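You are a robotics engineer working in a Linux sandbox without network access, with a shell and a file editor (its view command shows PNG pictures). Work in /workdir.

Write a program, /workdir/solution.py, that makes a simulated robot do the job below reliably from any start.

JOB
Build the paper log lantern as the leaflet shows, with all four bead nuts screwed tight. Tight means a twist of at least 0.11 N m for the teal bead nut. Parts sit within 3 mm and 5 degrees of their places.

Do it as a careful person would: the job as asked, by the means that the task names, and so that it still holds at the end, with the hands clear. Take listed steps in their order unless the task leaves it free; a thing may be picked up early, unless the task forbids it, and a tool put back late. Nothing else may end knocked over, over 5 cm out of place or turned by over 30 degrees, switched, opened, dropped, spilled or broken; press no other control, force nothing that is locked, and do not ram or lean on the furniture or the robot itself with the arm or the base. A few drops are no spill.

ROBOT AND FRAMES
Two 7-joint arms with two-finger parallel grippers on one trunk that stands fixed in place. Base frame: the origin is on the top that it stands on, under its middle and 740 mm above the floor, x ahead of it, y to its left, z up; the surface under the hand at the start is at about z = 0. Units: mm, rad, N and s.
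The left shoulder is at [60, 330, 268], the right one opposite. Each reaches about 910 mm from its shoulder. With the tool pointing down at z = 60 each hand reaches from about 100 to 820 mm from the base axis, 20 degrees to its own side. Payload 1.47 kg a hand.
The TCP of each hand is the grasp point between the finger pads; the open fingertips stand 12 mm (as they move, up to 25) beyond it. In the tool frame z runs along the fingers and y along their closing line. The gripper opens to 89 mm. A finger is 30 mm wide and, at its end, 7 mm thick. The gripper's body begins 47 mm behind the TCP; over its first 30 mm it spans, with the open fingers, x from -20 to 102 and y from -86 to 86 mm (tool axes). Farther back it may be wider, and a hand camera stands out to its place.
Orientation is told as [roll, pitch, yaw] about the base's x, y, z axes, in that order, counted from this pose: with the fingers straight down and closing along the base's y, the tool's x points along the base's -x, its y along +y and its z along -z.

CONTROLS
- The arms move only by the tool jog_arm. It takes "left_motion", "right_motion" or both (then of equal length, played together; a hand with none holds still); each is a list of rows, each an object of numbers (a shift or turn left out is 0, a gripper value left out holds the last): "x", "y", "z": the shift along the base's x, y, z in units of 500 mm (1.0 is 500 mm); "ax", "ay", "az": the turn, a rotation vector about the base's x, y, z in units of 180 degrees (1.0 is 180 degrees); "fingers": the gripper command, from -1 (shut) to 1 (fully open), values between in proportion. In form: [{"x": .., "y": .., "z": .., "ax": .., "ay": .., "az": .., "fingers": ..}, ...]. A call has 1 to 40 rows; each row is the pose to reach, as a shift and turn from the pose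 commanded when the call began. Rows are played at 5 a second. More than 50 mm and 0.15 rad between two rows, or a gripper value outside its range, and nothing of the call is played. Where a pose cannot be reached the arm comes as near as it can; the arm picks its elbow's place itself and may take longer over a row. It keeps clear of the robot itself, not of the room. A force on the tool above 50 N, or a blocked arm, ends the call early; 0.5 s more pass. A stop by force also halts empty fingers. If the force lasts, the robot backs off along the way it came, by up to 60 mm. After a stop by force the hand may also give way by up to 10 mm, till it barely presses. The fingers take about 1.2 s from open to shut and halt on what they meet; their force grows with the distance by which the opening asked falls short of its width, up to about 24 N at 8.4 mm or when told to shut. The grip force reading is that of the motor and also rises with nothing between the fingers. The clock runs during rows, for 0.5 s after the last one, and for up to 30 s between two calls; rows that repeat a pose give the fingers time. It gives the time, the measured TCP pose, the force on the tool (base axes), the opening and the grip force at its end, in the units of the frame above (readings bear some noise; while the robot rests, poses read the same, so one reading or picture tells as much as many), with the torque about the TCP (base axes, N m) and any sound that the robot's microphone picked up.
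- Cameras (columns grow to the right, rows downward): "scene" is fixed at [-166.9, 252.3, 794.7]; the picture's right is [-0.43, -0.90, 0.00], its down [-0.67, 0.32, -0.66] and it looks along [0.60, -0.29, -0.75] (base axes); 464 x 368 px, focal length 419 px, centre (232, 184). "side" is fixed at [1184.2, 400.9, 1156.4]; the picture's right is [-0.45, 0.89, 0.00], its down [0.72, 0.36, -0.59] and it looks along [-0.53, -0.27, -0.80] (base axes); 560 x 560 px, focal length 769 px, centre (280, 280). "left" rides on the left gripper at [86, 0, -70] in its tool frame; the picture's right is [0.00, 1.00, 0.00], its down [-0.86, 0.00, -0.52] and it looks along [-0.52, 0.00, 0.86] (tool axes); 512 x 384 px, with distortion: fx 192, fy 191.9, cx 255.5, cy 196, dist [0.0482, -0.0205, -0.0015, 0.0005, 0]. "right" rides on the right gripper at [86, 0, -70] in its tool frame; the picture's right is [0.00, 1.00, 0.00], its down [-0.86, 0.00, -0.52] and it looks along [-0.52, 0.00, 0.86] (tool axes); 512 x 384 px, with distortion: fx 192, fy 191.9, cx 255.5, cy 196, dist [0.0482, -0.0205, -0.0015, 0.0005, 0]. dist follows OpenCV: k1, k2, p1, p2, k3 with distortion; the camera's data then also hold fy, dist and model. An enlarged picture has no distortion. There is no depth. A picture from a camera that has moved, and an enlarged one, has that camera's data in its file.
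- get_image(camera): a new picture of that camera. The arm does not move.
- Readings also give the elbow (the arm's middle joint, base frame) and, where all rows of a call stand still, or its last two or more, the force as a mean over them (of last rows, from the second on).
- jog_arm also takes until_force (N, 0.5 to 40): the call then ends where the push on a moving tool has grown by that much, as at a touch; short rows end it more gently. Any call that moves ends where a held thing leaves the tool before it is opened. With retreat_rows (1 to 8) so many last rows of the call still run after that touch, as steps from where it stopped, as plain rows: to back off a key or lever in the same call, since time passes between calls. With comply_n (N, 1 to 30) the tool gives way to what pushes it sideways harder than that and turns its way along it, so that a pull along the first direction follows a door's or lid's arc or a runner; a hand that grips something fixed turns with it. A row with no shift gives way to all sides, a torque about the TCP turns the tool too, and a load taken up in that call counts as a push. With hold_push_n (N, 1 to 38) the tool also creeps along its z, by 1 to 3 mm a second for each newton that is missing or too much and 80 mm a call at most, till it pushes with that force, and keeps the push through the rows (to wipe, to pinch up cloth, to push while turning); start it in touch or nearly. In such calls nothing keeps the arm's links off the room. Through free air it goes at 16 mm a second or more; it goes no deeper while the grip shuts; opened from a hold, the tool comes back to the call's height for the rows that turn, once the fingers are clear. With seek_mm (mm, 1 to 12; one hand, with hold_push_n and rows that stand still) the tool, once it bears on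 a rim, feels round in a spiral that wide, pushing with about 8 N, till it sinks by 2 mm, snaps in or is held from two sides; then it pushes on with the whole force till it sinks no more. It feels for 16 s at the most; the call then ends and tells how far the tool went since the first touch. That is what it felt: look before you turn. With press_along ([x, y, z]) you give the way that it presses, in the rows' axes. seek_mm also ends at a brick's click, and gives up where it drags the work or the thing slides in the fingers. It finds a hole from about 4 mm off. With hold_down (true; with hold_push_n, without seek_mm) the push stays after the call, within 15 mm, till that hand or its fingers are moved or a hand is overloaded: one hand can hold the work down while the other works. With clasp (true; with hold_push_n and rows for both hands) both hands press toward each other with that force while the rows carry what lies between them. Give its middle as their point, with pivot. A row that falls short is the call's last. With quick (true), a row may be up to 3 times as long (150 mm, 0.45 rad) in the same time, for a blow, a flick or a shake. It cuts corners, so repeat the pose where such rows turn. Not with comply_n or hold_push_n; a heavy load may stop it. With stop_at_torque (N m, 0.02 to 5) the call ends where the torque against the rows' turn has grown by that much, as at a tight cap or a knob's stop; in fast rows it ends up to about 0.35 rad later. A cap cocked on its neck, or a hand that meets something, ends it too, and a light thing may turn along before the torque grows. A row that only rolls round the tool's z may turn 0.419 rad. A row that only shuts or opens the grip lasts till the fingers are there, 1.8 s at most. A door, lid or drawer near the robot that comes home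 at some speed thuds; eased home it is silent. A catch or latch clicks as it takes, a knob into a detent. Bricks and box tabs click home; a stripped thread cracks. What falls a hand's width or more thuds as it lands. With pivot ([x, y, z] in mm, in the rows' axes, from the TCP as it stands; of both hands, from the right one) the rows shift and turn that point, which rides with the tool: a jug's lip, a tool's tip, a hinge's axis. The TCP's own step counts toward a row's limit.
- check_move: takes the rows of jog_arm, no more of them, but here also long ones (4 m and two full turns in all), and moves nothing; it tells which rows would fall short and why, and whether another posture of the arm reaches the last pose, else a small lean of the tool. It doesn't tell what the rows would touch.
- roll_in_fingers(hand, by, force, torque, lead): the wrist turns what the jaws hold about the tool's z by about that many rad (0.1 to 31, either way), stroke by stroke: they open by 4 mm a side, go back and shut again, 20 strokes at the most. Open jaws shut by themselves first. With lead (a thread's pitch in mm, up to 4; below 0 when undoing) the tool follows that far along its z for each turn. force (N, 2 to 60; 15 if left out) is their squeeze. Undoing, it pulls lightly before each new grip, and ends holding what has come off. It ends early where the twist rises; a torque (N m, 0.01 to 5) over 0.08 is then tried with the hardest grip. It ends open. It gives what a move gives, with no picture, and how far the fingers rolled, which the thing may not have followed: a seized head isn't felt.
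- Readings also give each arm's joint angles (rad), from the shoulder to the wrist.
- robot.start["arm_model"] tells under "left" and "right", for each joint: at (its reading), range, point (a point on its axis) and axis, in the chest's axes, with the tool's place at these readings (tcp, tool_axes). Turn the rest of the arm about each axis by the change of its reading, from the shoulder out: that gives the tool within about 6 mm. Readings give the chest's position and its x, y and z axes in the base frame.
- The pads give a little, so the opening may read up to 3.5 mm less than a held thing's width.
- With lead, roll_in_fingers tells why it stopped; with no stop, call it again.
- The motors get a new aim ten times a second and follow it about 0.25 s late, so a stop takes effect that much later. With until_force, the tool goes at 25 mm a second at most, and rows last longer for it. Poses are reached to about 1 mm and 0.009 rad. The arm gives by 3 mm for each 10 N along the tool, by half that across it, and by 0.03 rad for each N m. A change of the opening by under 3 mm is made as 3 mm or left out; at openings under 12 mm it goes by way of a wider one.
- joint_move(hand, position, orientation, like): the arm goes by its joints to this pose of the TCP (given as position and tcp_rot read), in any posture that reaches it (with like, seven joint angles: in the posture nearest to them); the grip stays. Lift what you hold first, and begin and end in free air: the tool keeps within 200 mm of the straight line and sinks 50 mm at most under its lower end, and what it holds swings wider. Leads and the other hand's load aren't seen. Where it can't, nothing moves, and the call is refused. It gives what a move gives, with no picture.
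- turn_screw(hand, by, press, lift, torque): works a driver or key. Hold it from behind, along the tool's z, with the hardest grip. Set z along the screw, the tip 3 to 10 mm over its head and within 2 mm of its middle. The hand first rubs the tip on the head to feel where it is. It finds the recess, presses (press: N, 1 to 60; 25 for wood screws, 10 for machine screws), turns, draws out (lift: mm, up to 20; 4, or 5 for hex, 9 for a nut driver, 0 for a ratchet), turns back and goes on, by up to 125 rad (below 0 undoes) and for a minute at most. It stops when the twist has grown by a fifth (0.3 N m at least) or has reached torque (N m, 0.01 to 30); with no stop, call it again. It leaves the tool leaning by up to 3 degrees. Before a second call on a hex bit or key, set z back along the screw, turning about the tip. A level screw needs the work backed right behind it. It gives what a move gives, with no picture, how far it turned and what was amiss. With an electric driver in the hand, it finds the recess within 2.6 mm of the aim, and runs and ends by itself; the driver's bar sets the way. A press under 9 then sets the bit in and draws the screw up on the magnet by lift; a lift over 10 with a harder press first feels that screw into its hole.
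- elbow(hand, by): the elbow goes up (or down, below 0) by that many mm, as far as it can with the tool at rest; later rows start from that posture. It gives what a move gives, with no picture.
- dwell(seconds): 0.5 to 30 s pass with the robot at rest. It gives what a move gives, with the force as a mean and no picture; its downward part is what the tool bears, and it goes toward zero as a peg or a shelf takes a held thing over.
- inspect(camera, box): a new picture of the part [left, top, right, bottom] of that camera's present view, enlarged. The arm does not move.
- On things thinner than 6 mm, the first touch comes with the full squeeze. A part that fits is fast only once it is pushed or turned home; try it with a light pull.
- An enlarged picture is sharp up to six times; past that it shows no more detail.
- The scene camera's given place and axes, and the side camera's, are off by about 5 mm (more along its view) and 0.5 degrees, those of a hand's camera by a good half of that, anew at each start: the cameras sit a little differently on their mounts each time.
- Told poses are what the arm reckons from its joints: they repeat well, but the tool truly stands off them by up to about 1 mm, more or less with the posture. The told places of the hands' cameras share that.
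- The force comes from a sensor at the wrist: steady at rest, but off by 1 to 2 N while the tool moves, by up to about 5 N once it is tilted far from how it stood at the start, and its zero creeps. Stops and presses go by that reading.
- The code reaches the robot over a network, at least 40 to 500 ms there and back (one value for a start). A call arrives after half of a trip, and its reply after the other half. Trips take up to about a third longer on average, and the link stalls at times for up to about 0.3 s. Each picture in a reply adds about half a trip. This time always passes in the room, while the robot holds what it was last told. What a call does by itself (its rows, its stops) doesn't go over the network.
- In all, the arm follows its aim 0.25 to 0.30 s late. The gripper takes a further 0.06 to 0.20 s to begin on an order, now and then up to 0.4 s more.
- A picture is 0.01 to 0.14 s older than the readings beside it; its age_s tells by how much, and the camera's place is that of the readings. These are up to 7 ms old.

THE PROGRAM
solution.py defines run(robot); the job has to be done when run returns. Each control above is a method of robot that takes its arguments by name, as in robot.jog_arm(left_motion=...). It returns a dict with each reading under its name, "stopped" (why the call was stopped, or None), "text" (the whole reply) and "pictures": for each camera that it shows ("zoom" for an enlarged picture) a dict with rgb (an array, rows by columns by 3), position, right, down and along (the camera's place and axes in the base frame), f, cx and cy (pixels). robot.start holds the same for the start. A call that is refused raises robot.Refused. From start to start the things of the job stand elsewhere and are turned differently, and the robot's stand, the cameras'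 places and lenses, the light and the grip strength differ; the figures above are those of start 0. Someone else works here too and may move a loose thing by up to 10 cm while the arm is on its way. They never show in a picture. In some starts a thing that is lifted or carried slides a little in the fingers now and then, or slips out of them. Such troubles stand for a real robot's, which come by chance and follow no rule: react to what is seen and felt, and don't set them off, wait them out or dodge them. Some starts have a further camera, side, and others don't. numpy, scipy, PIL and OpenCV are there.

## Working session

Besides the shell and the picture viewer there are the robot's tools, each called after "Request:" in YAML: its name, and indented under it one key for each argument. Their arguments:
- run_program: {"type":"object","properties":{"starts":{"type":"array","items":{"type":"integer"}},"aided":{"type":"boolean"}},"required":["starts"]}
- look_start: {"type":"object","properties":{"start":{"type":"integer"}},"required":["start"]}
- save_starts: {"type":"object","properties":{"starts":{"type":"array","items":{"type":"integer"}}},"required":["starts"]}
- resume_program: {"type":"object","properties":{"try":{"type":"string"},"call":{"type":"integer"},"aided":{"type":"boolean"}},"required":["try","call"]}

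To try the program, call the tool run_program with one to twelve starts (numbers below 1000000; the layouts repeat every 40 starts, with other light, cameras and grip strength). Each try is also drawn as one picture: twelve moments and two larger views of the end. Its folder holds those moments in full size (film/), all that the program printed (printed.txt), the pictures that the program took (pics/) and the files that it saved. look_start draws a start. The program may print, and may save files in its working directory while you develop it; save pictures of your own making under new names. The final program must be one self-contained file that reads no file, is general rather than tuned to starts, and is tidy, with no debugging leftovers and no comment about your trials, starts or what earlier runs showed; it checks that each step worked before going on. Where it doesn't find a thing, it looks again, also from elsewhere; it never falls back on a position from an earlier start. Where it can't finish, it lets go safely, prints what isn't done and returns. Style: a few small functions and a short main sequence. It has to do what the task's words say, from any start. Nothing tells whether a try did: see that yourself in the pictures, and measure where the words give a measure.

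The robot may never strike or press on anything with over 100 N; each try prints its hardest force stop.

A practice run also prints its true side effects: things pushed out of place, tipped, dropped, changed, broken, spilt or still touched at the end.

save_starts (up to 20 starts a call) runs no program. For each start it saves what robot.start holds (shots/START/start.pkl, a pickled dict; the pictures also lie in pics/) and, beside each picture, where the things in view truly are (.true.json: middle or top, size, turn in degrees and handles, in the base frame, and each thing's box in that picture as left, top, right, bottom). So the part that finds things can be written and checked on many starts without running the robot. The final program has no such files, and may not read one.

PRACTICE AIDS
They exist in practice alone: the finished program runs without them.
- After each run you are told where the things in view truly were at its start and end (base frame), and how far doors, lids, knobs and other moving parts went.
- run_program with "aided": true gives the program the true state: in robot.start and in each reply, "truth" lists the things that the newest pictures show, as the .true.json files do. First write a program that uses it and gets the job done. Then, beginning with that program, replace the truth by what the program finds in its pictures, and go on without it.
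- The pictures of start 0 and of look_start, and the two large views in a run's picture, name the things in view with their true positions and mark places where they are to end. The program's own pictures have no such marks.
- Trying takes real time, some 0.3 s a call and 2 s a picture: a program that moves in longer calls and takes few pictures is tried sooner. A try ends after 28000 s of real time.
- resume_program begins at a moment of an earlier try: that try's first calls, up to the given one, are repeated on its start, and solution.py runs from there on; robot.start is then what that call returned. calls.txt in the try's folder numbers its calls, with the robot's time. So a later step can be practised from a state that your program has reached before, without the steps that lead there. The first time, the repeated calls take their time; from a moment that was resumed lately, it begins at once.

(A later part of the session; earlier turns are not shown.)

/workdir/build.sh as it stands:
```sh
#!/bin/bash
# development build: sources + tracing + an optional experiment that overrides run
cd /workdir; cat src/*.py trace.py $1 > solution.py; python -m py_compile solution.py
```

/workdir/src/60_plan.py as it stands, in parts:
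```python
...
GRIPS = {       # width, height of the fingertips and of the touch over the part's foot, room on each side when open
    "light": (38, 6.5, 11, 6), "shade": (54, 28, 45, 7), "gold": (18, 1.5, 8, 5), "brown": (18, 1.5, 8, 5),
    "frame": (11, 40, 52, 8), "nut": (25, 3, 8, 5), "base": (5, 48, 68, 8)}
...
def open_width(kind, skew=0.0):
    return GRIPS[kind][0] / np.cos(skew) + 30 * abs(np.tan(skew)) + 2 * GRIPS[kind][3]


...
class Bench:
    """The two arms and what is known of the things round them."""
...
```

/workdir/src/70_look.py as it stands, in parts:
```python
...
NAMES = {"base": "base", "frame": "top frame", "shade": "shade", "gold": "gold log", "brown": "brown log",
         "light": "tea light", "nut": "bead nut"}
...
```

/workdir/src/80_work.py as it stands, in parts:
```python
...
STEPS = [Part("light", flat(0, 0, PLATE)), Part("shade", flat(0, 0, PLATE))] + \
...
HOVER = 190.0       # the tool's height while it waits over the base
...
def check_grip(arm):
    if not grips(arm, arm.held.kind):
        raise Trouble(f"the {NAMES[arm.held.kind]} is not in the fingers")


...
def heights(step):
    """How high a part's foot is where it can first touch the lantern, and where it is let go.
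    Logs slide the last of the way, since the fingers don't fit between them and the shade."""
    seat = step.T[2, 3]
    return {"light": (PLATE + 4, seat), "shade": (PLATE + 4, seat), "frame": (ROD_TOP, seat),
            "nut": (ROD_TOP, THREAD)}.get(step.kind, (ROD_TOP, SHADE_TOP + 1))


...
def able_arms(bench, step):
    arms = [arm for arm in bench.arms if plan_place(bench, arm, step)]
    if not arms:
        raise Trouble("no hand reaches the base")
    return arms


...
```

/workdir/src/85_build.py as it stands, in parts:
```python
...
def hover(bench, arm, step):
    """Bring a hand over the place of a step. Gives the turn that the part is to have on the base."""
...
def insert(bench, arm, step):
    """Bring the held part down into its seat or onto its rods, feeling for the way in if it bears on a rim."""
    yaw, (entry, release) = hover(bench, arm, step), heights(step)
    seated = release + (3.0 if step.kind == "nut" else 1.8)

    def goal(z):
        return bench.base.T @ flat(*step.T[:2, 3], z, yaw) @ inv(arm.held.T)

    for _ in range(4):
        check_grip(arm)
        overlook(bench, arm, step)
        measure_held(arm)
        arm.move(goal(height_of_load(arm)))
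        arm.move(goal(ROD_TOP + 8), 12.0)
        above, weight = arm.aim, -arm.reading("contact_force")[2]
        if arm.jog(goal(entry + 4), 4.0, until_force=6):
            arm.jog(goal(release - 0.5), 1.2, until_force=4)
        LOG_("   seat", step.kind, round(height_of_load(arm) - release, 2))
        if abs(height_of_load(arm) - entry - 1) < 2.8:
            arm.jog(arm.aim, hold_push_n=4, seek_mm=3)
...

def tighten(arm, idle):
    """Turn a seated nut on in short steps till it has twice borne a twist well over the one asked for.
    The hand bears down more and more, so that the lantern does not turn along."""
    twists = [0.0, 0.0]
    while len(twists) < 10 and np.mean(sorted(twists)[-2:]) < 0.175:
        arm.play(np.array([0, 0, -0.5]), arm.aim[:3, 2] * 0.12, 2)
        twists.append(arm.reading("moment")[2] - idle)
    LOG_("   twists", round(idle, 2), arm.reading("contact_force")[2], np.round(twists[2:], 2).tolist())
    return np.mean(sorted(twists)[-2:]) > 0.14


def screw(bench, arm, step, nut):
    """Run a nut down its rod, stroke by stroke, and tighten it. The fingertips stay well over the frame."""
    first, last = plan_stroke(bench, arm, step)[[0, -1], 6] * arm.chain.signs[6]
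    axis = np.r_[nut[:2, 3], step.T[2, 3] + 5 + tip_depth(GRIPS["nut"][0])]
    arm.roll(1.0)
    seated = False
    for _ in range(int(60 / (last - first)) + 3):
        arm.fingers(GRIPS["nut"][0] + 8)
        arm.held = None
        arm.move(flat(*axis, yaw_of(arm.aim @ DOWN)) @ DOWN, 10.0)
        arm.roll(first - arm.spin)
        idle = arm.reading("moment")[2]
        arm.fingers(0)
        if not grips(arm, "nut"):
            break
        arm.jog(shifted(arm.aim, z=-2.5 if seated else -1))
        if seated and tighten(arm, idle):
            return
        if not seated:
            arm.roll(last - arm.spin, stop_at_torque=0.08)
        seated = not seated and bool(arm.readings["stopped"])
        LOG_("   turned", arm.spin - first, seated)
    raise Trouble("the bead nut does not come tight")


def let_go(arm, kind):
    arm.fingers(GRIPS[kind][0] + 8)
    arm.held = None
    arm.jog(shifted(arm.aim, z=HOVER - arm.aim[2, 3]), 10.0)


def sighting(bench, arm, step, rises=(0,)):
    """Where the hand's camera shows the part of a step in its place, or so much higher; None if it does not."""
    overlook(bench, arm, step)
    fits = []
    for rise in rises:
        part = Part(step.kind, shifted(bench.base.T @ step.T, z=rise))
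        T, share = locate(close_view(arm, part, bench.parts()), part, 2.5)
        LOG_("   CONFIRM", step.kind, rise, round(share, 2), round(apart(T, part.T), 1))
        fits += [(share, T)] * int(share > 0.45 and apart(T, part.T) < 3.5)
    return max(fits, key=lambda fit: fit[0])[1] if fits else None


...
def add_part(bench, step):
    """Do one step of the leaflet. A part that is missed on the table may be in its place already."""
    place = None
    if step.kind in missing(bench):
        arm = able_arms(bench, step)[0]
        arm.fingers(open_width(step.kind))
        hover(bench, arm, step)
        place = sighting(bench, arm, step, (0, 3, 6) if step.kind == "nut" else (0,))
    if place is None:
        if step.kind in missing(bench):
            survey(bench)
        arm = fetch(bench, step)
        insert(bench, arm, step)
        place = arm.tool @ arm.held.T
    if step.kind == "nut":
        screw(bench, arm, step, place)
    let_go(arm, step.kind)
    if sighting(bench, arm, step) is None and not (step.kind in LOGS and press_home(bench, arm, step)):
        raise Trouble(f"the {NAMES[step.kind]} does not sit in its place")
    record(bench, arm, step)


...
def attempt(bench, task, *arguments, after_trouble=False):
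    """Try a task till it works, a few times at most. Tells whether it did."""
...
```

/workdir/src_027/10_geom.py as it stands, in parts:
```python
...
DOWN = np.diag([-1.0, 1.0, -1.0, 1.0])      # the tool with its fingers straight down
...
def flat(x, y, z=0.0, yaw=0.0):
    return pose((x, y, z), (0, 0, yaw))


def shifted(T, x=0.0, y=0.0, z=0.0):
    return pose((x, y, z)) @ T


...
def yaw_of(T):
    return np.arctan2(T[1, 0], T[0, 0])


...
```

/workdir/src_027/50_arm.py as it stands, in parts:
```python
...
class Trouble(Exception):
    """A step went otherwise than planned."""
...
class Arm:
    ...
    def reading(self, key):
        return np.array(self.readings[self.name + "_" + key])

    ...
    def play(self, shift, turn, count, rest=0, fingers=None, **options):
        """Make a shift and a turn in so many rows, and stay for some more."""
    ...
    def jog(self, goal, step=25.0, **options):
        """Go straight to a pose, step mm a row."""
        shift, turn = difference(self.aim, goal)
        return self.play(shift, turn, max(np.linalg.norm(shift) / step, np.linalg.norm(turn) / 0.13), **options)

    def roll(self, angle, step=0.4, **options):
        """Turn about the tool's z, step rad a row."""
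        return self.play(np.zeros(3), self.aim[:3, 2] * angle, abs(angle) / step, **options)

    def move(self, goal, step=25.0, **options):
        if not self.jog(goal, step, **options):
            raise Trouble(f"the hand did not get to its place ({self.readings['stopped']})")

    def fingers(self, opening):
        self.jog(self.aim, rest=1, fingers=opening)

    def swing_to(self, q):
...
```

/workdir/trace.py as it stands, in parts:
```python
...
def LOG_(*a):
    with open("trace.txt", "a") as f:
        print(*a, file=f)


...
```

```bash
cd /workdir && cat > t22.py <<'E'
import glob,re,collections,numpy as np
T=collections.defaultdict(list); F=collections.defaultdict(list)
for f in glob.glob('runs/02[3-9]_start*/trace.txt'):
    placed=False
    for l in open(f):
        if l.startswith('   seat') or l.startswith('   twists'): placed=True
        if l.startswith(('TROUBLE','FETCH')): placed=False
        m=re.match(r'   CONFIRM (\w+) (\d) ([\d.]+) ([\d.]+)',l)
        if m:
            (T if placed else F)[m[1]].append((float(m[3]),float(m[4]),f.split('/')[1])); placed=False
for k in T:
    v=sorted(T[k]); print(k,len(v),'true lowest',v[:5], 'p5',np.percentile([x[0] for x in v],5).round(2), 'maxoff', sorted(x[1] for x in v)[-4:])
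    print('    before fetch:',len(F[k]),[x[:2] for x in sorted(F[k])[::-1][:14]])
E
python t22.py
```

```text
light 47 true lowest [(0.76, 0.8, '025_start1000'), (0.79, 0.5, '023_start46'), (0.81, 0.4, '029_start69'), (0.82, 0.7, '023_start43'), (0.82, 0.7, '029_start67')] p5 0.81 maxoff [0.8, 0.9, 0.9, 0.9]
    before fetch: 7 [(0.38, 0.3), (0.35, 0.4), (0.32, 0.3), (0.31, 0.4), (0.31, 0.4), (0.31, 0.3), (0.31, 0.3)]
shade 46 true lowest [(0.98, 0.4, '029_start134'), (0.98, 0.7, '029_start65'), (0.98, 0.9, '027_start58'), (0.99, 0.3, '024_start54'), (0.99, 0.3, '027_start71')] p5 0.98 maxoff [0.8, 0.8, 0.9, 0.9]
    before fetch: 7 [(0.19, 4.5), (0.19, 4.5), (0.17, 4.5), (0.17, 4.3), (0.14, 4.6), (0.12, 4.6), (0.08, 4.5)]
gold 171 true lowest [(0.74, 0.9, '027_start82'), (0.75, 1.5, '026_start1000'), (0.77, 1.4, '029_start62'), (0.78, 1.3, '023_start54'), (0.79, 0.9, '029_start62')] p5 0.82 maxoff [1.6, 1.6, 1.7, 1.8]
    before fetch: 12 [(0.52, 3.3), (0.45, 3.2), (0.45, 2.5), (0.41, 2.2), (0.39, 2.9), (0.39, 2.6), (0.34, 2.8), (0.33, 4.0), (0.32, 2.9), (0.3, 4.3), (0.26, 3.3), (0.22, 2.7)]
brown 161 true lowest [(0.71, 0.6, '027_start81'), (0.71, 0.8, '026_start1015'), (0.74, 0.9, '027_start71'), (0.74, 1.3, '027_start73'), (0.75, 0.5, '029_start70')] p5 0.78 maxoff [1.5, 1.6, 1.6, 1.8]
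    before fetch: 10 [(0.91, 0.6), (0.91, 0.5), (0.89, 0.6), (0.89, 0.4), (0.41, 3.2), (0.4, 2.9), (0.37, 2.8), (0.37, 2.5), (0.32, 3.0), (0.31, 2.3)]
frame 37 true lowest [(0.69, 0.7, '023_start46'), (0.72, 0.7, '029_start134'), (0.72, 1.0, '023_start41'), (0.73, 1.2, '023_start42'), (0.74, 1.2, '023_start44')] p5 0.72 maxoff [1.2, 1.3, 1.3, 1.4]
    before fetch: 2 [(0.27, 3.6), (0.22, 0.7)]
nut 129 true lowest [(0.73, 0.8, '027_start71'), (0.74, 0.8, '029_start62'), (0.76, 0.2, '024_start49'), (0.76, 0.3, '027_start66'), (0.78, 0.3, '029_start70')] p5 0.78 maxoff [1.3, 1.3, 1.4, 1.4]
    before fetch: 78 [(0.96, 1.1), (0.89, 1.9), (0.89, 1.0), (0.87, 0.7), (0.85, 1.8), (0.84, 0.3), (0.82, 1.7), (0.82, 1.0), (0.8, 1.7), (0.8, 0.8), (0.78, 0.5), (0.76, 1.7), (0.76, 0.8), (0.74, 0.7)]
```

```bash
cd /workdir && python - <<'E'
def sub(f, a, b, n=1):
    s=open(f).read(); assert s.count(a)>=1, (f,a); assert n!=1 or s.count(a)==1,(f,a,s.count(a)); open(f,'w').write(s.replace(a,b))
B='src/85_build.py'
sub(B,'''    yaw, (entry, release) = hover(bench, arm, step), heights(step)
    seated''','''    entry, release = heights(step)
    seated''')
sub(B,'''    for _ in range(4):
        check_grip(arm)
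        overlook''','''    for _ in range(4):
        yaw = hover(bench, arm, step)
        check_grip(arm)
        overlook''')
sub(B,'''    arm.roll(1.0)
    seated = False
    for _ in range(int(60 / (last - first)) + 3):
        arm.fingers(GRIPS["nut"][0] + 8)
        arm.held = None
        arm.move(flat''','''    arm.roll(1.0)
    let_go(arm, "nut", axis[2] + 12)
    arm.aim, seated = arm.tool, False
    for _ in range(int(60 / (last - first)) + 3):
        arm.move(flat''')
sub(B,'''        LOG_("   turned", arm.spin - first, seated)
''','''        LOG_("   turned", arm.spin - first, seated)
        arm.fingers(GRIPS["nut"][0] + 8)
''')
sub(B,'''def let_go(arm, kind):
    arm.fingers(GRIPS[kind][0] + 8)
    arm.held = None
    arm.jog(shifted(arm.aim, z=HOVER - arm.aim[2, 3]), 10.0)


''','')
sub(B,'''def tighten(arm, idle):''','''def let_go(arm, kind, height=HOVER):
    """Open the fingers a little and lift them off the part."""
    arm.fingers(GRIPS[kind][0] + 8)
    arm.held = None
    arm.jog(shifted(arm.aim, z=height - arm.aim[2, 3]), 10.0)


def tighten(arm, idle):''')
sub(B,'''def sighting(bench, arm, step, rises=(0,)):''','''def sighting(bench, arm, step, least_share, rises=(0,)):''')
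sub(B,"int(share > 0.45 and apart","int(share > least_share and apart")
sub(B,"place = sighting(bench, arm, step, (0, 3, 6)","place = sighting(bench, arm, step, 0.6, (0, 3, 6)")
sub(B,"if sighting(bench, arm, step) is None","if sighting(bench, arm, step, 0.45) is None")
A='src/50_arm.py'
sub(A,'''        self.jog(self.aim, rest=1, fingers=opening)
''','''        aim = self.aim
        self.jog(aim, rest=1, fingers=opening)
        self.aim = self.tool if self.readings["stopped"] else aim
''')
E
sed -n '/^def insert/,/^def sighting/p' src/85_build.py
```

```text
def insert(bench, arm, step):
    """Bring the held part down into its seat or onto its rods, feeling for the way in if it bears on a rim."""
    entry, release = heights(step)
    seated = release + (3.0 if step.kind == "nut" else 1.8)

    def goal(z):
        return bench.base.T @ flat(*step.T[:2, 3], z, yaw) @ inv(arm.held.T)

    for _ in range(4):
        yaw = hover(bench, arm, step)
        check_grip(arm)
        overlook(bench, arm, step)
        measure_held(arm)
        arm.move(goal(height_of_load(arm)))
        arm.move(goal(ROD_TOP + 8), 12.0)
        above, weight = arm.aim, -arm.reading("contact_force")[2]
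        if arm.jog(goal(entry + 4), 4.0, until_force=6):
            arm.jog(goal(release - 0.5), 1.2, until_force=4)
        LOG_("   seat", step.kind, round(height_of_load(arm) - release, 2))
        if abs(height_of_load(arm) - entry - 1) < 2.8:
            arm.jog(arm.aim, hold_push_n=4, seek_mm=3)
            arm.aim = arm.tool
            LOG_("   seek", round(height_of_load(arm) - release, 2), [v for k, v in arm.readings.items() if arm.name + " tool went" in k])
        if seated < height_of_load(arm) < entry - 1.8:
            arm.jog(shifted(arm.aim, z=release - height_of_load(arm)), 1.2, until_force=10)
            LOG_("   push", round(height_of_load(arm) - release, 2))
        if height_of_load(arm) < seated:
            return
        below = arm.aim
        arm.move(shifted(below, z=above[2, 3] - below[2, 3]), 4.0)
        if -arm.reading("contact_force")[2] > weight + 1.5:     # the lantern hangs on the part, so it is in after all
            LOG_("   caught")
            return arm.move(shifted(below, z=1), 2.0)
        arm.move(shifted(arm.aim, z=HOVER - arm.aim[2, 3]), 8.0)
    bench.base.trust = 0.0
    raise Trouble(f"the {NAMES[step.kind]} does not go in")


def let_go(arm, kind, height=HOVER):
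    """Open the fingers a little and lift them off the part."""
    arm.fingers(GRIPS[kind][0] + 8)
    arm.held = None
    arm.jog(shifted(arm.aim, z=height - arm.aim[2, 3]), 10.0)


def tighten(arm, idle):
    """Turn a seated nut on in short steps till it has twice borne a twist well over the one asked for.
    The hand bears down more and more, so that the lantern does not turn along."""
    twists = [0.0, 0.0]
    while len(twists) < 10 and np.mean(sorted(twists)[-2:]) < 0.175:
        arm.play(np.array([0, 0, -0.5]), arm.aim[:3, 2] * 0.12, 2)
        twists.append(arm.reading("moment")[2] - idle)
    LOG_("   twists", round(idle, 2), arm.reading("contact_force")[2], np.round(twists[2:], 2).tolist())
    return np.mean(sorted(twists)[-2:]) > 0.14


def screw(bench, arm, step, nut):
    """Run a nut down its rod, stroke by stroke, and tighten it. The fingertips stay well over the frame."""
    first, last = plan_stroke(bench, arm, step)[[0, -1], 6] * arm.chain.signs[6]
    axis = np.r_[nut[:2, 3], step.T[2, 3] + 5 + tip_depth(GRIPS["nut"][0])]
    arm.roll(1.0)
    let_go(arm, "nut", axis[2] + 12)
    arm.aim, seated = arm.tool, False
    for _ in range(int(60 / (last - first)) + 3):
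        arm.move(flat(*axis, yaw_of(arm.aim @ DOWN)) @ DOWN, 10.0)
        arm.roll(first - arm.spin)
        idle = arm.reading("moment")[2]
        arm.fingers(0)
        if not grips(arm, "nut"):
            break
        arm.jog(shifted(arm.aim, z=-2.5 if seated else -1))
        if seated and tighten(arm, idle):
            return
        if not seated:
            arm.roll(last - arm.spin, stop_at_torque=0.08)
        seated = not seated and bool(arm.readings["stopped"])
        LOG_("   turned", arm.spin - first, seated)
        arm.fingers(GRIPS["nut"][0] + 8)
    raise Trouble("the bead nut does not come tight")


def sighting(bench, arm, step, least_share, rises=(0,)):
```

```bash
cd /workdir && cat src/30_fit.py src/35_spot.py src/45_body.py
```

```text
# ---------------------------------------------------------------- pictures and edge fitting

class View:
    """A picture with its camera. mount corrects the told place of the camera, in the camera's own frame."""

    def __init__(self, picture, mount=np.eye(4)):
        self.rgb = picture["rgb"]
        self.focal = np.array([picture["f"], picture.get("fy", picture["f"])])
        self.centre = np.array([picture["cx"], picture["cy"]])
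        self.dist = picture.get("dist")
        self.told = np.eye(4)
        self.told[:3] = np.stack([picture[k] for k in ("right", "down", "along", "position")], 1)
        self.mount = mount
        self.hiding = []        # convex clouds that stand in front of everything
        self.others = []        # convex clouds that hide what is lower than they are

    @property
    def camera(self):
        return self.told @ self.mount

    def project(self, points, camera=None):
        camera = self.camera if camera is None else camera
        local = (points - camera[:3, 3]) @ camera[:3, :3]
        xy = local[..., :2] / np.maximum(local[..., 2:], 1.0)
        if self.dist is not None:
            k1, k2, p1, p2, k3 = self.dist
            x, y, r2 = xy[..., 0], xy[..., 1], np.minimum((xy ** 2).sum(-1), 3.2)
            gain = 1 + r2 * (k1 + r2 * (k2 + r2 * k3))
            xy = np.stack([x * gain + p2 * r2, y * gain + p1 * r2], -1) + \
                2 * xy * np.clip(p1 * y + p2 * x, -0.02, 0.02)[..., None]
        return np.clip(xy * self.focal + self.centre, -9000, 9000)

    def contains(self, uv, border=1):
        return ((uv > border) & (uv < np.array(self.rgb.shape[1::-1]) - 1 - border)).all(-1)

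    def sample(self, image, uv):
        return cv2.remap(image, uv.astype(np.float32), None, cv2.INTER_LINEAR)

    def cover(self, clouds, grow=2):
        """A picture of the greatest height of the clouds that cover each pixel, grown or shrunk by some pixels."""
        heights = np.full(self.rgb.shape[:2], -99, np.float32)
        for cloud in sorted(clouds, key=lambda c: c[:, 2].max()):
            hull = cv2.convexHull(self.project(cloud).round().astype(np.int32))
            cv2.fillConvexPoly(heights, hull, float(cloud[:, 2].max()))
        return (cv2.dilate if grow > 0 else cv2.erode)(heights, np.ones((2 * abs(grow) + 1,) * 2))


def outline(view, cloud, T, count):
    """Points of a convex cloud (own frame) along its outline in the view, with the outward normals there."""
    uv = view.project(apply(T, cloud))
    loop = cv2.convexHull(uv.astype(np.float32), returnPoints=False).ravel()
    loop = np.r_[loop, loop[0]]
    steps = np.diff(uv[loop], axis=0)
    along = np.r_[0, np.cumsum(np.linalg.norm(np.diff(cloud[loop], axis=0), axis=1))]
    at = (np.arange(count) + 0.5) * along[-1] / count
    points = np.stack([np.interp(at, along, cloud[loop, k]) for k in range(3)], 1)
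    normals = steps[np.searchsorted(along, at) - 1][:, ::-1] * (1, -1)
    return points, normals / (np.linalg.norm(normals, axis=1, keepdims=True) + 1e-9)


def edge_profiles(view, pieces, T, reach):
    """For the visible outline points: the strength of a colour edge at each distance (mm) across the outline."""
    points, normals = map(np.vstack, zip(*[outline(view, piece, T, 48) for piece in pieces]))
    world = apply(T, points[None])[0]
    uv = view.project(world)
    seen = view.contains(uv, 4)
    u, v = np.where(seen[:, None], uv, 0).round().astype(int).T
    seen &= view.cover(view.hiding, 3)[v, u] < -90
    for clouds, grow in ((view.others, 2), ([apply(T, piece) for piece in pieces], -3)):
        seen &= view.cover(clouds, grow)[v, u] < world[:, 2] + 3
    points, normals, world, uv = points[seen], normals[seen], world[seen], uv[seen]
    scale = view.focal[0] / ((world - view.camera[:3, 3]) @ view.camera[:3, 2])
    offsets = np.arange(-reach - 0.4, reach + 0.5, 0.2)
    if not len(points):
        return points, normals, uv, scale, np.zeros((0, len(offsets) - 4))
    colour = 1.6 * np.log(cv2.GaussianBlur(view.rgb.astype(np.float32), (0, 0), 0.8) + 120)
    colour = 2.5 * colour - 1.5 * colour.mean(2, keepdims=True)
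    strip = view.sample(colour, uv[:, None] + (scale[:, None] * offsets)[..., None] * normals[:, None])
    strength = np.linalg.norm(strip[:, 4:] + strip[:, 3:-1] - strip[:, 1:-3] - strip[:, :-4], axis=2)
    return points, normals, uv, scale, strength * np.maximum(1, 5 / scale)[:, None]


def search_edges(view, pieces, T, reach, turn):
    """The level shift and turn of the pose that puts most of the outline on edges."""
    points, normals, uv, scale, strength = edge_profiles(view, pieces, T, 2 * reach)
    if len(points) < 10:
        return T
    strength = cv2.blur(strength / (strength + 0.3), (3, 1))
    units = [shifted(T, x=1), shifted(T, y=1), T @ flat(0, 0, 0, 0.01)]
    slopes = np.stack([((view.project(apply(U, points)) - uv) * normals).sum(1) / scale for U in units])
    line = np.linspace(-reach, reach, int(3 * reach) | 1)
    grid = block(line, line, np.linspace(-turn, turn, int(turn * 200) | 1) * 100 * (turn > 0))
    index = np.clip(((grid @ slopes + 2 * reach) / 0.2).round().astype(int), 0, strength.shape[1] - 1)
    x, y, yaw = grid[strength[np.arange(len(points)), index].sum(1).argmax()]
    return shifted(T, x, y) @ flat(0, 0, 0, yaw / 100)


def match_edges(view, pieces, T, reach):
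    """The clearest edge near each outline point, and the share of points that have one."""
    points, normals, uv, scale, strength = edge_profiles(view, pieces, T, reach)
    offsets = np.arange(strength.shape[1]) * 0.2 - reach
    peaks = (strength[:, 1:-1] >= strength[:, :-2]) & (strength[:, 1:-1] >= strength[:, 2:])
    best = (peaks * (strength * np.exp(-0.5 * (offsets / reach) ** 2))[:, 1:-1]).argmax(1) + 1
    before, peak, after = (strength[np.arange(len(best)), best + k] for k in (-1, 0, 1))
    good = (peak > 0.12) & (peak >= before) & (peak >= after)
    found = offsets[best] + 0.1 * (after - before) / (2 * peak - before - after + 1e-6)
    uv = uv + (found * scale)[:, None] * normals
    return points[good], normals[good] / scale[good, None], uv[good], len(points)


def fit(views, pieces, starts, spread, mount_spread=(), windows=(2.5, 1.5, 1.2)):
    """Fit the pose of a shape to the edges in the views, and the camera's mount too if it has a spread.
    starts tells where each view shows the shape; spread, how far it may be from there along and about its axes.
    Gives the pose and the share of the outline that lies on edges."""
    spread, first, first_mount = np.r_[spread, mount_spread], starts[0], views[0].mount
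    x = np.zeros(len(spread))

    def unpack(x):
        step = np.r_[x * spread, np.zeros(6)]
        return first @ pose(step[:3], step[3:6]), first_mount @ pose(step[6:9], step[9:12])

    def misses(x):
        T, mount = unpack(x)
        return np.concatenate([((view.project(apply(T, points), view.told @ mount) - uv) * normals).sum(1)
                               for view, (points, normals, uv, _) in zip(views, matches)])

    for window in windows:
        matches = [match_edges(view, pieces, start, window) for view, start in zip(views, starts)]
        for _ in range(3):
            weights = 1 / np.hypot(window / 5, misses(x)) / 2
            x = least_squares(lambda x: np.r_[misses(x) * weights, x], x, method="lm", max_nfev=60).x
        T, mount = unpack(x)
        starts = [T] * len(views)
        for view in views:
            view.mount = mount
    return T, (np.abs(misses(x)) < 0.5).sum() / max(20, sum(match[3] for match in matches))


LYING = (5, 5, 0.01, 1e-4, 1e-4, 0.1)       # spread of a part that lies flat on something
ROUND = (5, 5, 0.01, 1e-4, 1e-4, 1e-4)
MOUNT = (3, 3, 3, 0.008, 0.008, 0.008)


# ---------------------------------------------------------------- spotting things by colour and size

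COLOURS = {     # log of red over green, of green over blue, and of the brightness, all against the table
    "table": (0, 0, -0.1), "black": (0, 0, -1.6), "light": (0.02, 0.05, 0.4), "base": (0.26, 0.22, -0.2),
    "brown": (0.3, 0.38, -0.2), "frame": (0.15, 0.28, 0.2), "gold": (0.21, 0.8, 0.15), "shade": (0.7, -0.07, -0.5),
    "inside": (0.5, 0, -1.4), "nut": (-0.55, -0.01, -0.1)}
FOOTPRINTS = {  # two heights at which to look, half length, half width, rounding, number of turns to try
    "base": ((3, 12), 66, 66, 0, 12), "frame": ((1, 5), 64, 64, 0, 24), "shade": ((3, 57), 27, 27, 27, 1),
    "gold": ((6, 10), 64, 9, 0, 24), "brown": ((6, 10), 64, 9, 0, 24), "light": ((15, 16), 19, 19, 19, 1),
    "nut": ((3, 14), 13, 13, 13, 1), "lantern": ((0, 14), 66, 66, 0, 12)}
ALIKE = {"base": ("base", "brown"), "brown": ("base", "brown"), "frame": ("frame", "gold"),
         "shade": ("shade", "inside"), "light": ("light", "frame"), "lantern": tuple(COLOURS)[1:]}
LEAN = 0.477    # of the leaflet
PANELS = {42: (-153, -30, 125), 122: (-153, -51, 51, 153), 210: (-153, -51, 51, 153)}    # its pictures, row by row


class Chart:
    """A square of the table, on which views are laid out as if seen from above."""

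    def __init__(self, middle, half, step):
        self.step, line = step, np.arange(-half, half + 1, step)
        self.xy = np.stack(np.meshgrid(middle[0] + line, middle[1] + line), -1)

    def holds(self, points):
        return ((points[:, :2] > self.xy[0, 0] + 15) & (points[:, :2] < self.xy[-1, -1] - 15)).all()

    def colours(self, view, z):
        """The colour of each cell against the table's, and whether the view shows the cell."""
        points = np.dstack([self.xy, np.full(self.xy.shape[:2], z)])
        uv = view.project(points)
        seen = view.contains(uv) & (view.sample(view.cover(view.hiding), uv) <= -99)
        seen &= (points - view.camera[:3, 3]) @ view.camera[:3, 2] > 20
        logs = np.log(view.sample(view.rgb, uv).astype(np.float32) + 8)
        colour = np.dstack([logs[..., 0] - logs[..., 1], logs[..., 1] - logs[..., 2], logs.max(2)])
        plain = seen & (np.abs(colour[..., :2]).max(2) < 0.14) & (colour[..., 2] > 4.1)
        if plain.sum() < 50:
            return colour, seen & False
        colour -= np.median(colour[plain], 0)
        weight, size = (plain & (np.abs(colour[..., 2]) < 0.3)).astype(np.float32), (int(130 / self.step),) * 2
        colour[..., 2] -= cv2.blur(colour[..., 2] * weight, size) / (cv2.blur(weight, size) + 0.05)
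        return colour, seen

    def matches(self, view, z, names):
        """The cells whose nearest colour is one of the named, and the cells that the view shows."""
        colour, seen = self.colours(view, z)
        misses = (colour[:, :, None] - np.float32(list(COLOURS.values()))) ** 2 @ np.float32((1, 1, 0.2))
        return seen & np.isin(misses.argmin(2), [list(COLOURS).index(name) for name in names]), seen

    def stencil(self, half, yaw):
        """The coordinates, in a frame turned by yaw, of the cells round a cell."""
        line = np.arange(-(half // self.step), half // self.step + 1) * self.step
        x, y = np.meshgrid(line, line)
        return x * np.cos(yaw) + y * np.sin(yaw), y * np.cos(yaw) - x * np.sin(yaw)


def average(image, mask):
    return cv2.filter2D(image.astype(np.float32), -1, mask / np.float32(mask.sum()), borderType=cv2.BORDER_CONSTANT)


def spot(view, kind, chart, least=0.6, heights=None):
    """The places, with their scores, where a view shows the colour and size of a kind of part."""
    own_heights, length, width, rounding, turns = FOOTPRINTS[kind]
    (low, seen), (high, seen_high) = (chart.matches(view, z, ALIKE.get(kind, [kind])) for z in heights or own_heights)
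    mine, hidden = low & high, ~(seen & seen_high)
    if rounding:        # these may show a hole
        mine = binary_fill_holes(low) & binary_fill_holes(high)
    handle = chart.matches(view, 53, ["gold"])[0] if kind == "frame" else None
    yaws, scores = np.arange(turns) * np.pi / 24, []
    for yaw in yaws:
        x, y = chart.stencil(np.hypot(length, width) + 20, yaw)
        out = outside(np.abs(x) - length + rounding, np.abs(y) - width + rounding) - rounding
        score = average(mine, out < -1.5) - average(mine + 0.4 * hidden, (out > 3) & (out < 13))
        if kind == "light":     # on its side it fills only the middle
            score += (average(mine, out < -10) - average(mine, out < -1.5)) / 2
        if kind == "frame":
            score += 0.1 * average(handle, (np.abs(x) < 32) & (np.abs(y) < 6))
        scores.append(cv2.GaussianBlur(score, (0, 0), 2 / chart.step))
    scores = np.array(scores)
    best, found = scores.max(0), []
    while best.max() > least and len(found) < 8:
        cell = np.unravel_index(best.argmax(), best.shape)
        found.append((flat(*chart.xy[cell], 0, yaws[scores[:, cell[0], cell[1]].argmax()]), best[cell]))
        local = np.abs((chart.xy - chart.xy[cell]) @ found[-1][0][:2, :2])
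        best[(local[..., 0] < length + width) & (local[..., 1] < 2 * width + 6)] = 0
    return found


def spot_leaflet(views, chart):
    """The pose of the middle of the leaflet's lower edge (y to the back) that best fits its rows of pictures."""
    yaws = np.arange(72) * np.pi / 36
    scores = np.zeros((len(yaws),) + chart.xy.shape[:2])
    for row, columns in PANELS.items():
        ink, paper = 0, 0
        for view in views:
            colour, seen = chart.colours(view, row * np.cos(LEAN))
            warmth = colour[..., 0] + colour[..., 1]
            ink = ink + seen * np.clip((warmth - 0.08) / 0.08, -1, 1)
            paper = paper - 1.0 * (seen & (warmth > 0.08))
        for k, yaw in enumerate(yaws):
            x, y = chart.stencil(250, yaw)
            off, on_row = np.abs(x[..., None] - columns).min(2), np.abs(y - row * np.sin(LEAN)) < 7
            scores[k] += average(ink, on_row & (off < 22)) + 2 * average(paper, on_row & (off > 38) & (np.abs(x) < 225))
    k, row, column = np.unravel_index(scores.argmax(), scores.shape)
    return flat(*chart.xy[row, column], 0, yaws[k]), scores.max()


# ---------------------------------------------------------------- keeping clear: the robot as balls, things as boxes

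ARM_BALLS = np.array([      # link, middle (upright right arm, from its shoulder) and radius
    (0, 0, -10, 0, 54), (1, 0, 35, 0, 52), (1, 0, 70, 0, 52), (1, 0, 85, 60, 42), (1, 0, 60, 120, 47),
    (1, 0, 10, 160, 52), (1, 0, 0, 200, 48), (2, 10, 0, 240, 50), (2, 52, 20, 293, 50), (3, 52, -50, 293, 50),
    (3, 20, -65, 340, 44), (3, -25, -20, 385, 48), (3, -25, 0, 420, 46), (4, -25, 0, 470, 46),
    (4, -25, -35, 515, 36), (4, -25, -70, 560, 30), (4, -25, -85, 600, 28), (4, -25, -62, 635, 44),
    (5, -25, 10, 635, 46), (5, -60, 10, 650, 46), (5, -101, 0, 650, 44), (5, -101, 0, 690, 44)], float)
HAND_BALLS = np.array(      # middle (tool frame) and radius
    [(5, y, z, 29) for y in (-28, 0, 28) for z in (-72, -105)] +
    [(0, -15, -140, 42), (0, 15, -140, 42), (0, 0, -170, 42), (-42, 0, -90, 20), (-42, 0, -112, 20),
     (94, 0, -84, 26), (68, 0, -103, 18), (44, 0, -118, 18)], float)


def fill(spans, radius):
    """Balls that fill a box."""
    lines = [np.linspace(low + radius, high - radius, max(1, round((high - low) / radius / 1.8)))
             for low, high in spans]
    middles = block(*lines)
    return np.c_[middles, np.full(len(middles), radius * 1.1)]


def hand_balls(opening):
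    fingers = [fill(spans, min(high - low for low, high in spans) / 2) for spans in finger_boxes(opening)]
    return np.vstack(fingers + [HAND_BALLS])


def carried(T, balls):
    middles = apply(T, balls[:, :3])
    return np.concatenate([middles, np.broadcast_to(balls[:, 3:], middles.shape[:-1] + (1,))], -1)


def arm_balls(chain, q):
    upright = ARM_BALLS[:, 1:4] * (1, -np.sign(chain.shoulder[1]), 1) + chain.shoulder
    middles = apply(chain.links(q)[:, ARM_BALLS[:, 0].astype(int)], upright[:, None])[:, :, 0]
    return np.concatenate([middles, np.broadcast_to(ARM_BALLS[:, 4:], middles.shape[:-1] + (1,))], -1)


def post(start, end, radius):
    """A row of balls."""
    middles = np.linspace(start, end, int(np.linalg.norm(np.subtract(end, start)) / radius) + 2)
    return np.c_[middles, np.full(len(middles), radius)]


def box(T, spans, rounding=0.0):
    """An obstacle: the inverse pose of its middle, its half sizes, the radius of its upright edges, its top."""
    return inv(T @ pose(np.mean(spans, 1))), np.ptp(spans, axis=1) / 2, rounding, apply(T, block(*spans))[:, 2].max()


def drum(T, radius, low, high):
    return box(T, ((-radius, radius), (-radius, radius), (low, high)), radius)


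def bulk(kind, T):
    """The obstacles that a part makes."""
    if kind == "base":
        return [box(T, ((-66, 66), (-66, 66), (0, PLATE)))] + [drum(T @ flat(*xy), 3, 0, ROD_TOP) for xy in CORNERS]
    if kind == "frame":
        return [box(T, ((-64, 64), (-64, 64), (0, FRAME))), box(T, ((-44, 44), (-6, 6), (0, 58)), 6)]
    if kind in ("gold", "brown"):
        return [box(T, ((-64, 64), (-9, 9), (0, LOG)))]
    return [drum(T, piece[:, 0].max(), 0, piece[:, 2].max()) for piece in SOLIDS[kind]]


def room_bulk(leaflet, wall):
    """The leaflet, the table, the walls and what stands in the back corners."""
    return [box(leaflet @ pose(turn=(-LEAN, 0, 0)), ((-230, 230), (-12, 60), (0, 322))),
            box(leaflet, ((-230, 230), (120, 220), (0, 288))),
            box(leaflet, ((-2000, 2000), (-2000, 2000), (-200, -10))),
            box(leaflet, ((-2000, 2000), (wall, 2000), (0, 2000))),
            box(leaflet, ((-2000, -780), (-2000, 2000), (0, 2000))),
            box(leaflet, ((-650, -440), (60, 220), (0, 200))), box(leaflet, ((460, 650), (70, 220), (0, 100)))]


MAST = [drum(flat(-5, 0), 50, 0, 90), box(flat(0, 0), ((-107, 72), (-27, 27), (88, 108)), 25),
        drum(pose((-8, 0, 100), (0, -0.25, 0)), 20, 0, 900)]
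MAST_BALLS = np.vstack([post((-5, 0, 20), (-5, 0, 60), 52), post((-80, 0, 98), (50, 0, 98), 28),
                        post((-8, 0, 100), (-160, 0, 700), 22)])


def clearance(balls, boxes):
    """The least gap, up to 50 mm, between a set of balls and the boxes, for each set."""
    least, bottoms = np.full(balls.shape[:-1], 50.0), balls[..., 2] - balls[..., 3]
    for into, half, rounding, top in boxes:
        low = bottoms < top + 25
        x, y, z = (np.abs(apply(into, balls[low][:, :3])) - half + (rounding, rounding, 0)).T
        least[low] = np.minimum(least[low], outside(outside(x, y) - rounding, z) - balls[low][:, 3])
    return least.min(-1)


def ball_clearance(balls, others):
    """The least gap between a set of balls and the others, for each set."""
    return np.array([(cdist(each[:, :3], others[:, :3]) - each[:, 3:] - others[:, 3]).min() for each in balls])
```

```bash
cd /workdir && sed -i 's/let_go(arm, "nut", axis\[2\] + 12)/let_go(arm, "nut", arm.aim[2, 3] + 8)/' src/85_build.py && cat > exp_check.py <<'E'


def nut_truth(bench, arm):
    truth = bench.robot.get_image(camera=arm.name).get("truth") or []
    base = [t["yaw"] for t in truth if "base" in t["name"]]
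    return [(t["yaw"] - base[0]) % 360 for t in truth if base and "nut" in t["name"] and np.hypot(*(t["centre"][:2] - arm.aim[:2, 3])) < 20]

def recheck(bench, step):
    bench.built.remove(step)
    try:
        arm = able_arms(bench, step)[0]
        arm.fingers(open_width("nut"))
        hover(bench, arm, step)
        nut = sighting(bench, arm, step, 0.5)
    finally:
        bench.built.append(step)
    if nut is None:
        raise Trouble("no nut")
    before = nut_truth(bench, arm)
    arm.move(flat(*nut[:2, 3], 113.8, yaw_of(arm.aim @ DOWN)) @ DOWN, 10.0)
    idle = arm.reading("moment")[2]
    arm.fingers(0)
    arm.jog(shifted(arm.aim, z=-3.5))
    twists = []
    while len(twists) < 8 and max(twists + [0]) < 0.125:
        arm.play(np.array([0, 0, -0.2]), arm.aim[:3, 2] * 0.03, 1)
        twists.append(round(arm.reading("moment")[2] - idle, 2))
    let_go(arm, "nut")
    LOG_("RECHECK", twists, before, nut_truth(bench, arm))

def run(robot):
    bench = Bench(robot)
    done = attempt(bench, find_room) and attempt(bench, prepare) and all(attempt(bench, add_part, step) for step in STEPS)
    if done:
        for step in STEPS[-4:-2]:
            attempt(bench, recheck, step)
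    attempt(bench, withdraw, after_trouble=not done)
    print("the lantern is built" if done else "not done: " + ", ".join(NAMES[s.kind] for s in STEPS[len(bench.built):]))
E
./build.sh exp_check.py; timeout 300 python sim.py '[33]' | cut -c1-200
```

```text
33 OK lllllrlllrllllllll base [234. 333.] [438. 537.] [] 424 35 []
```

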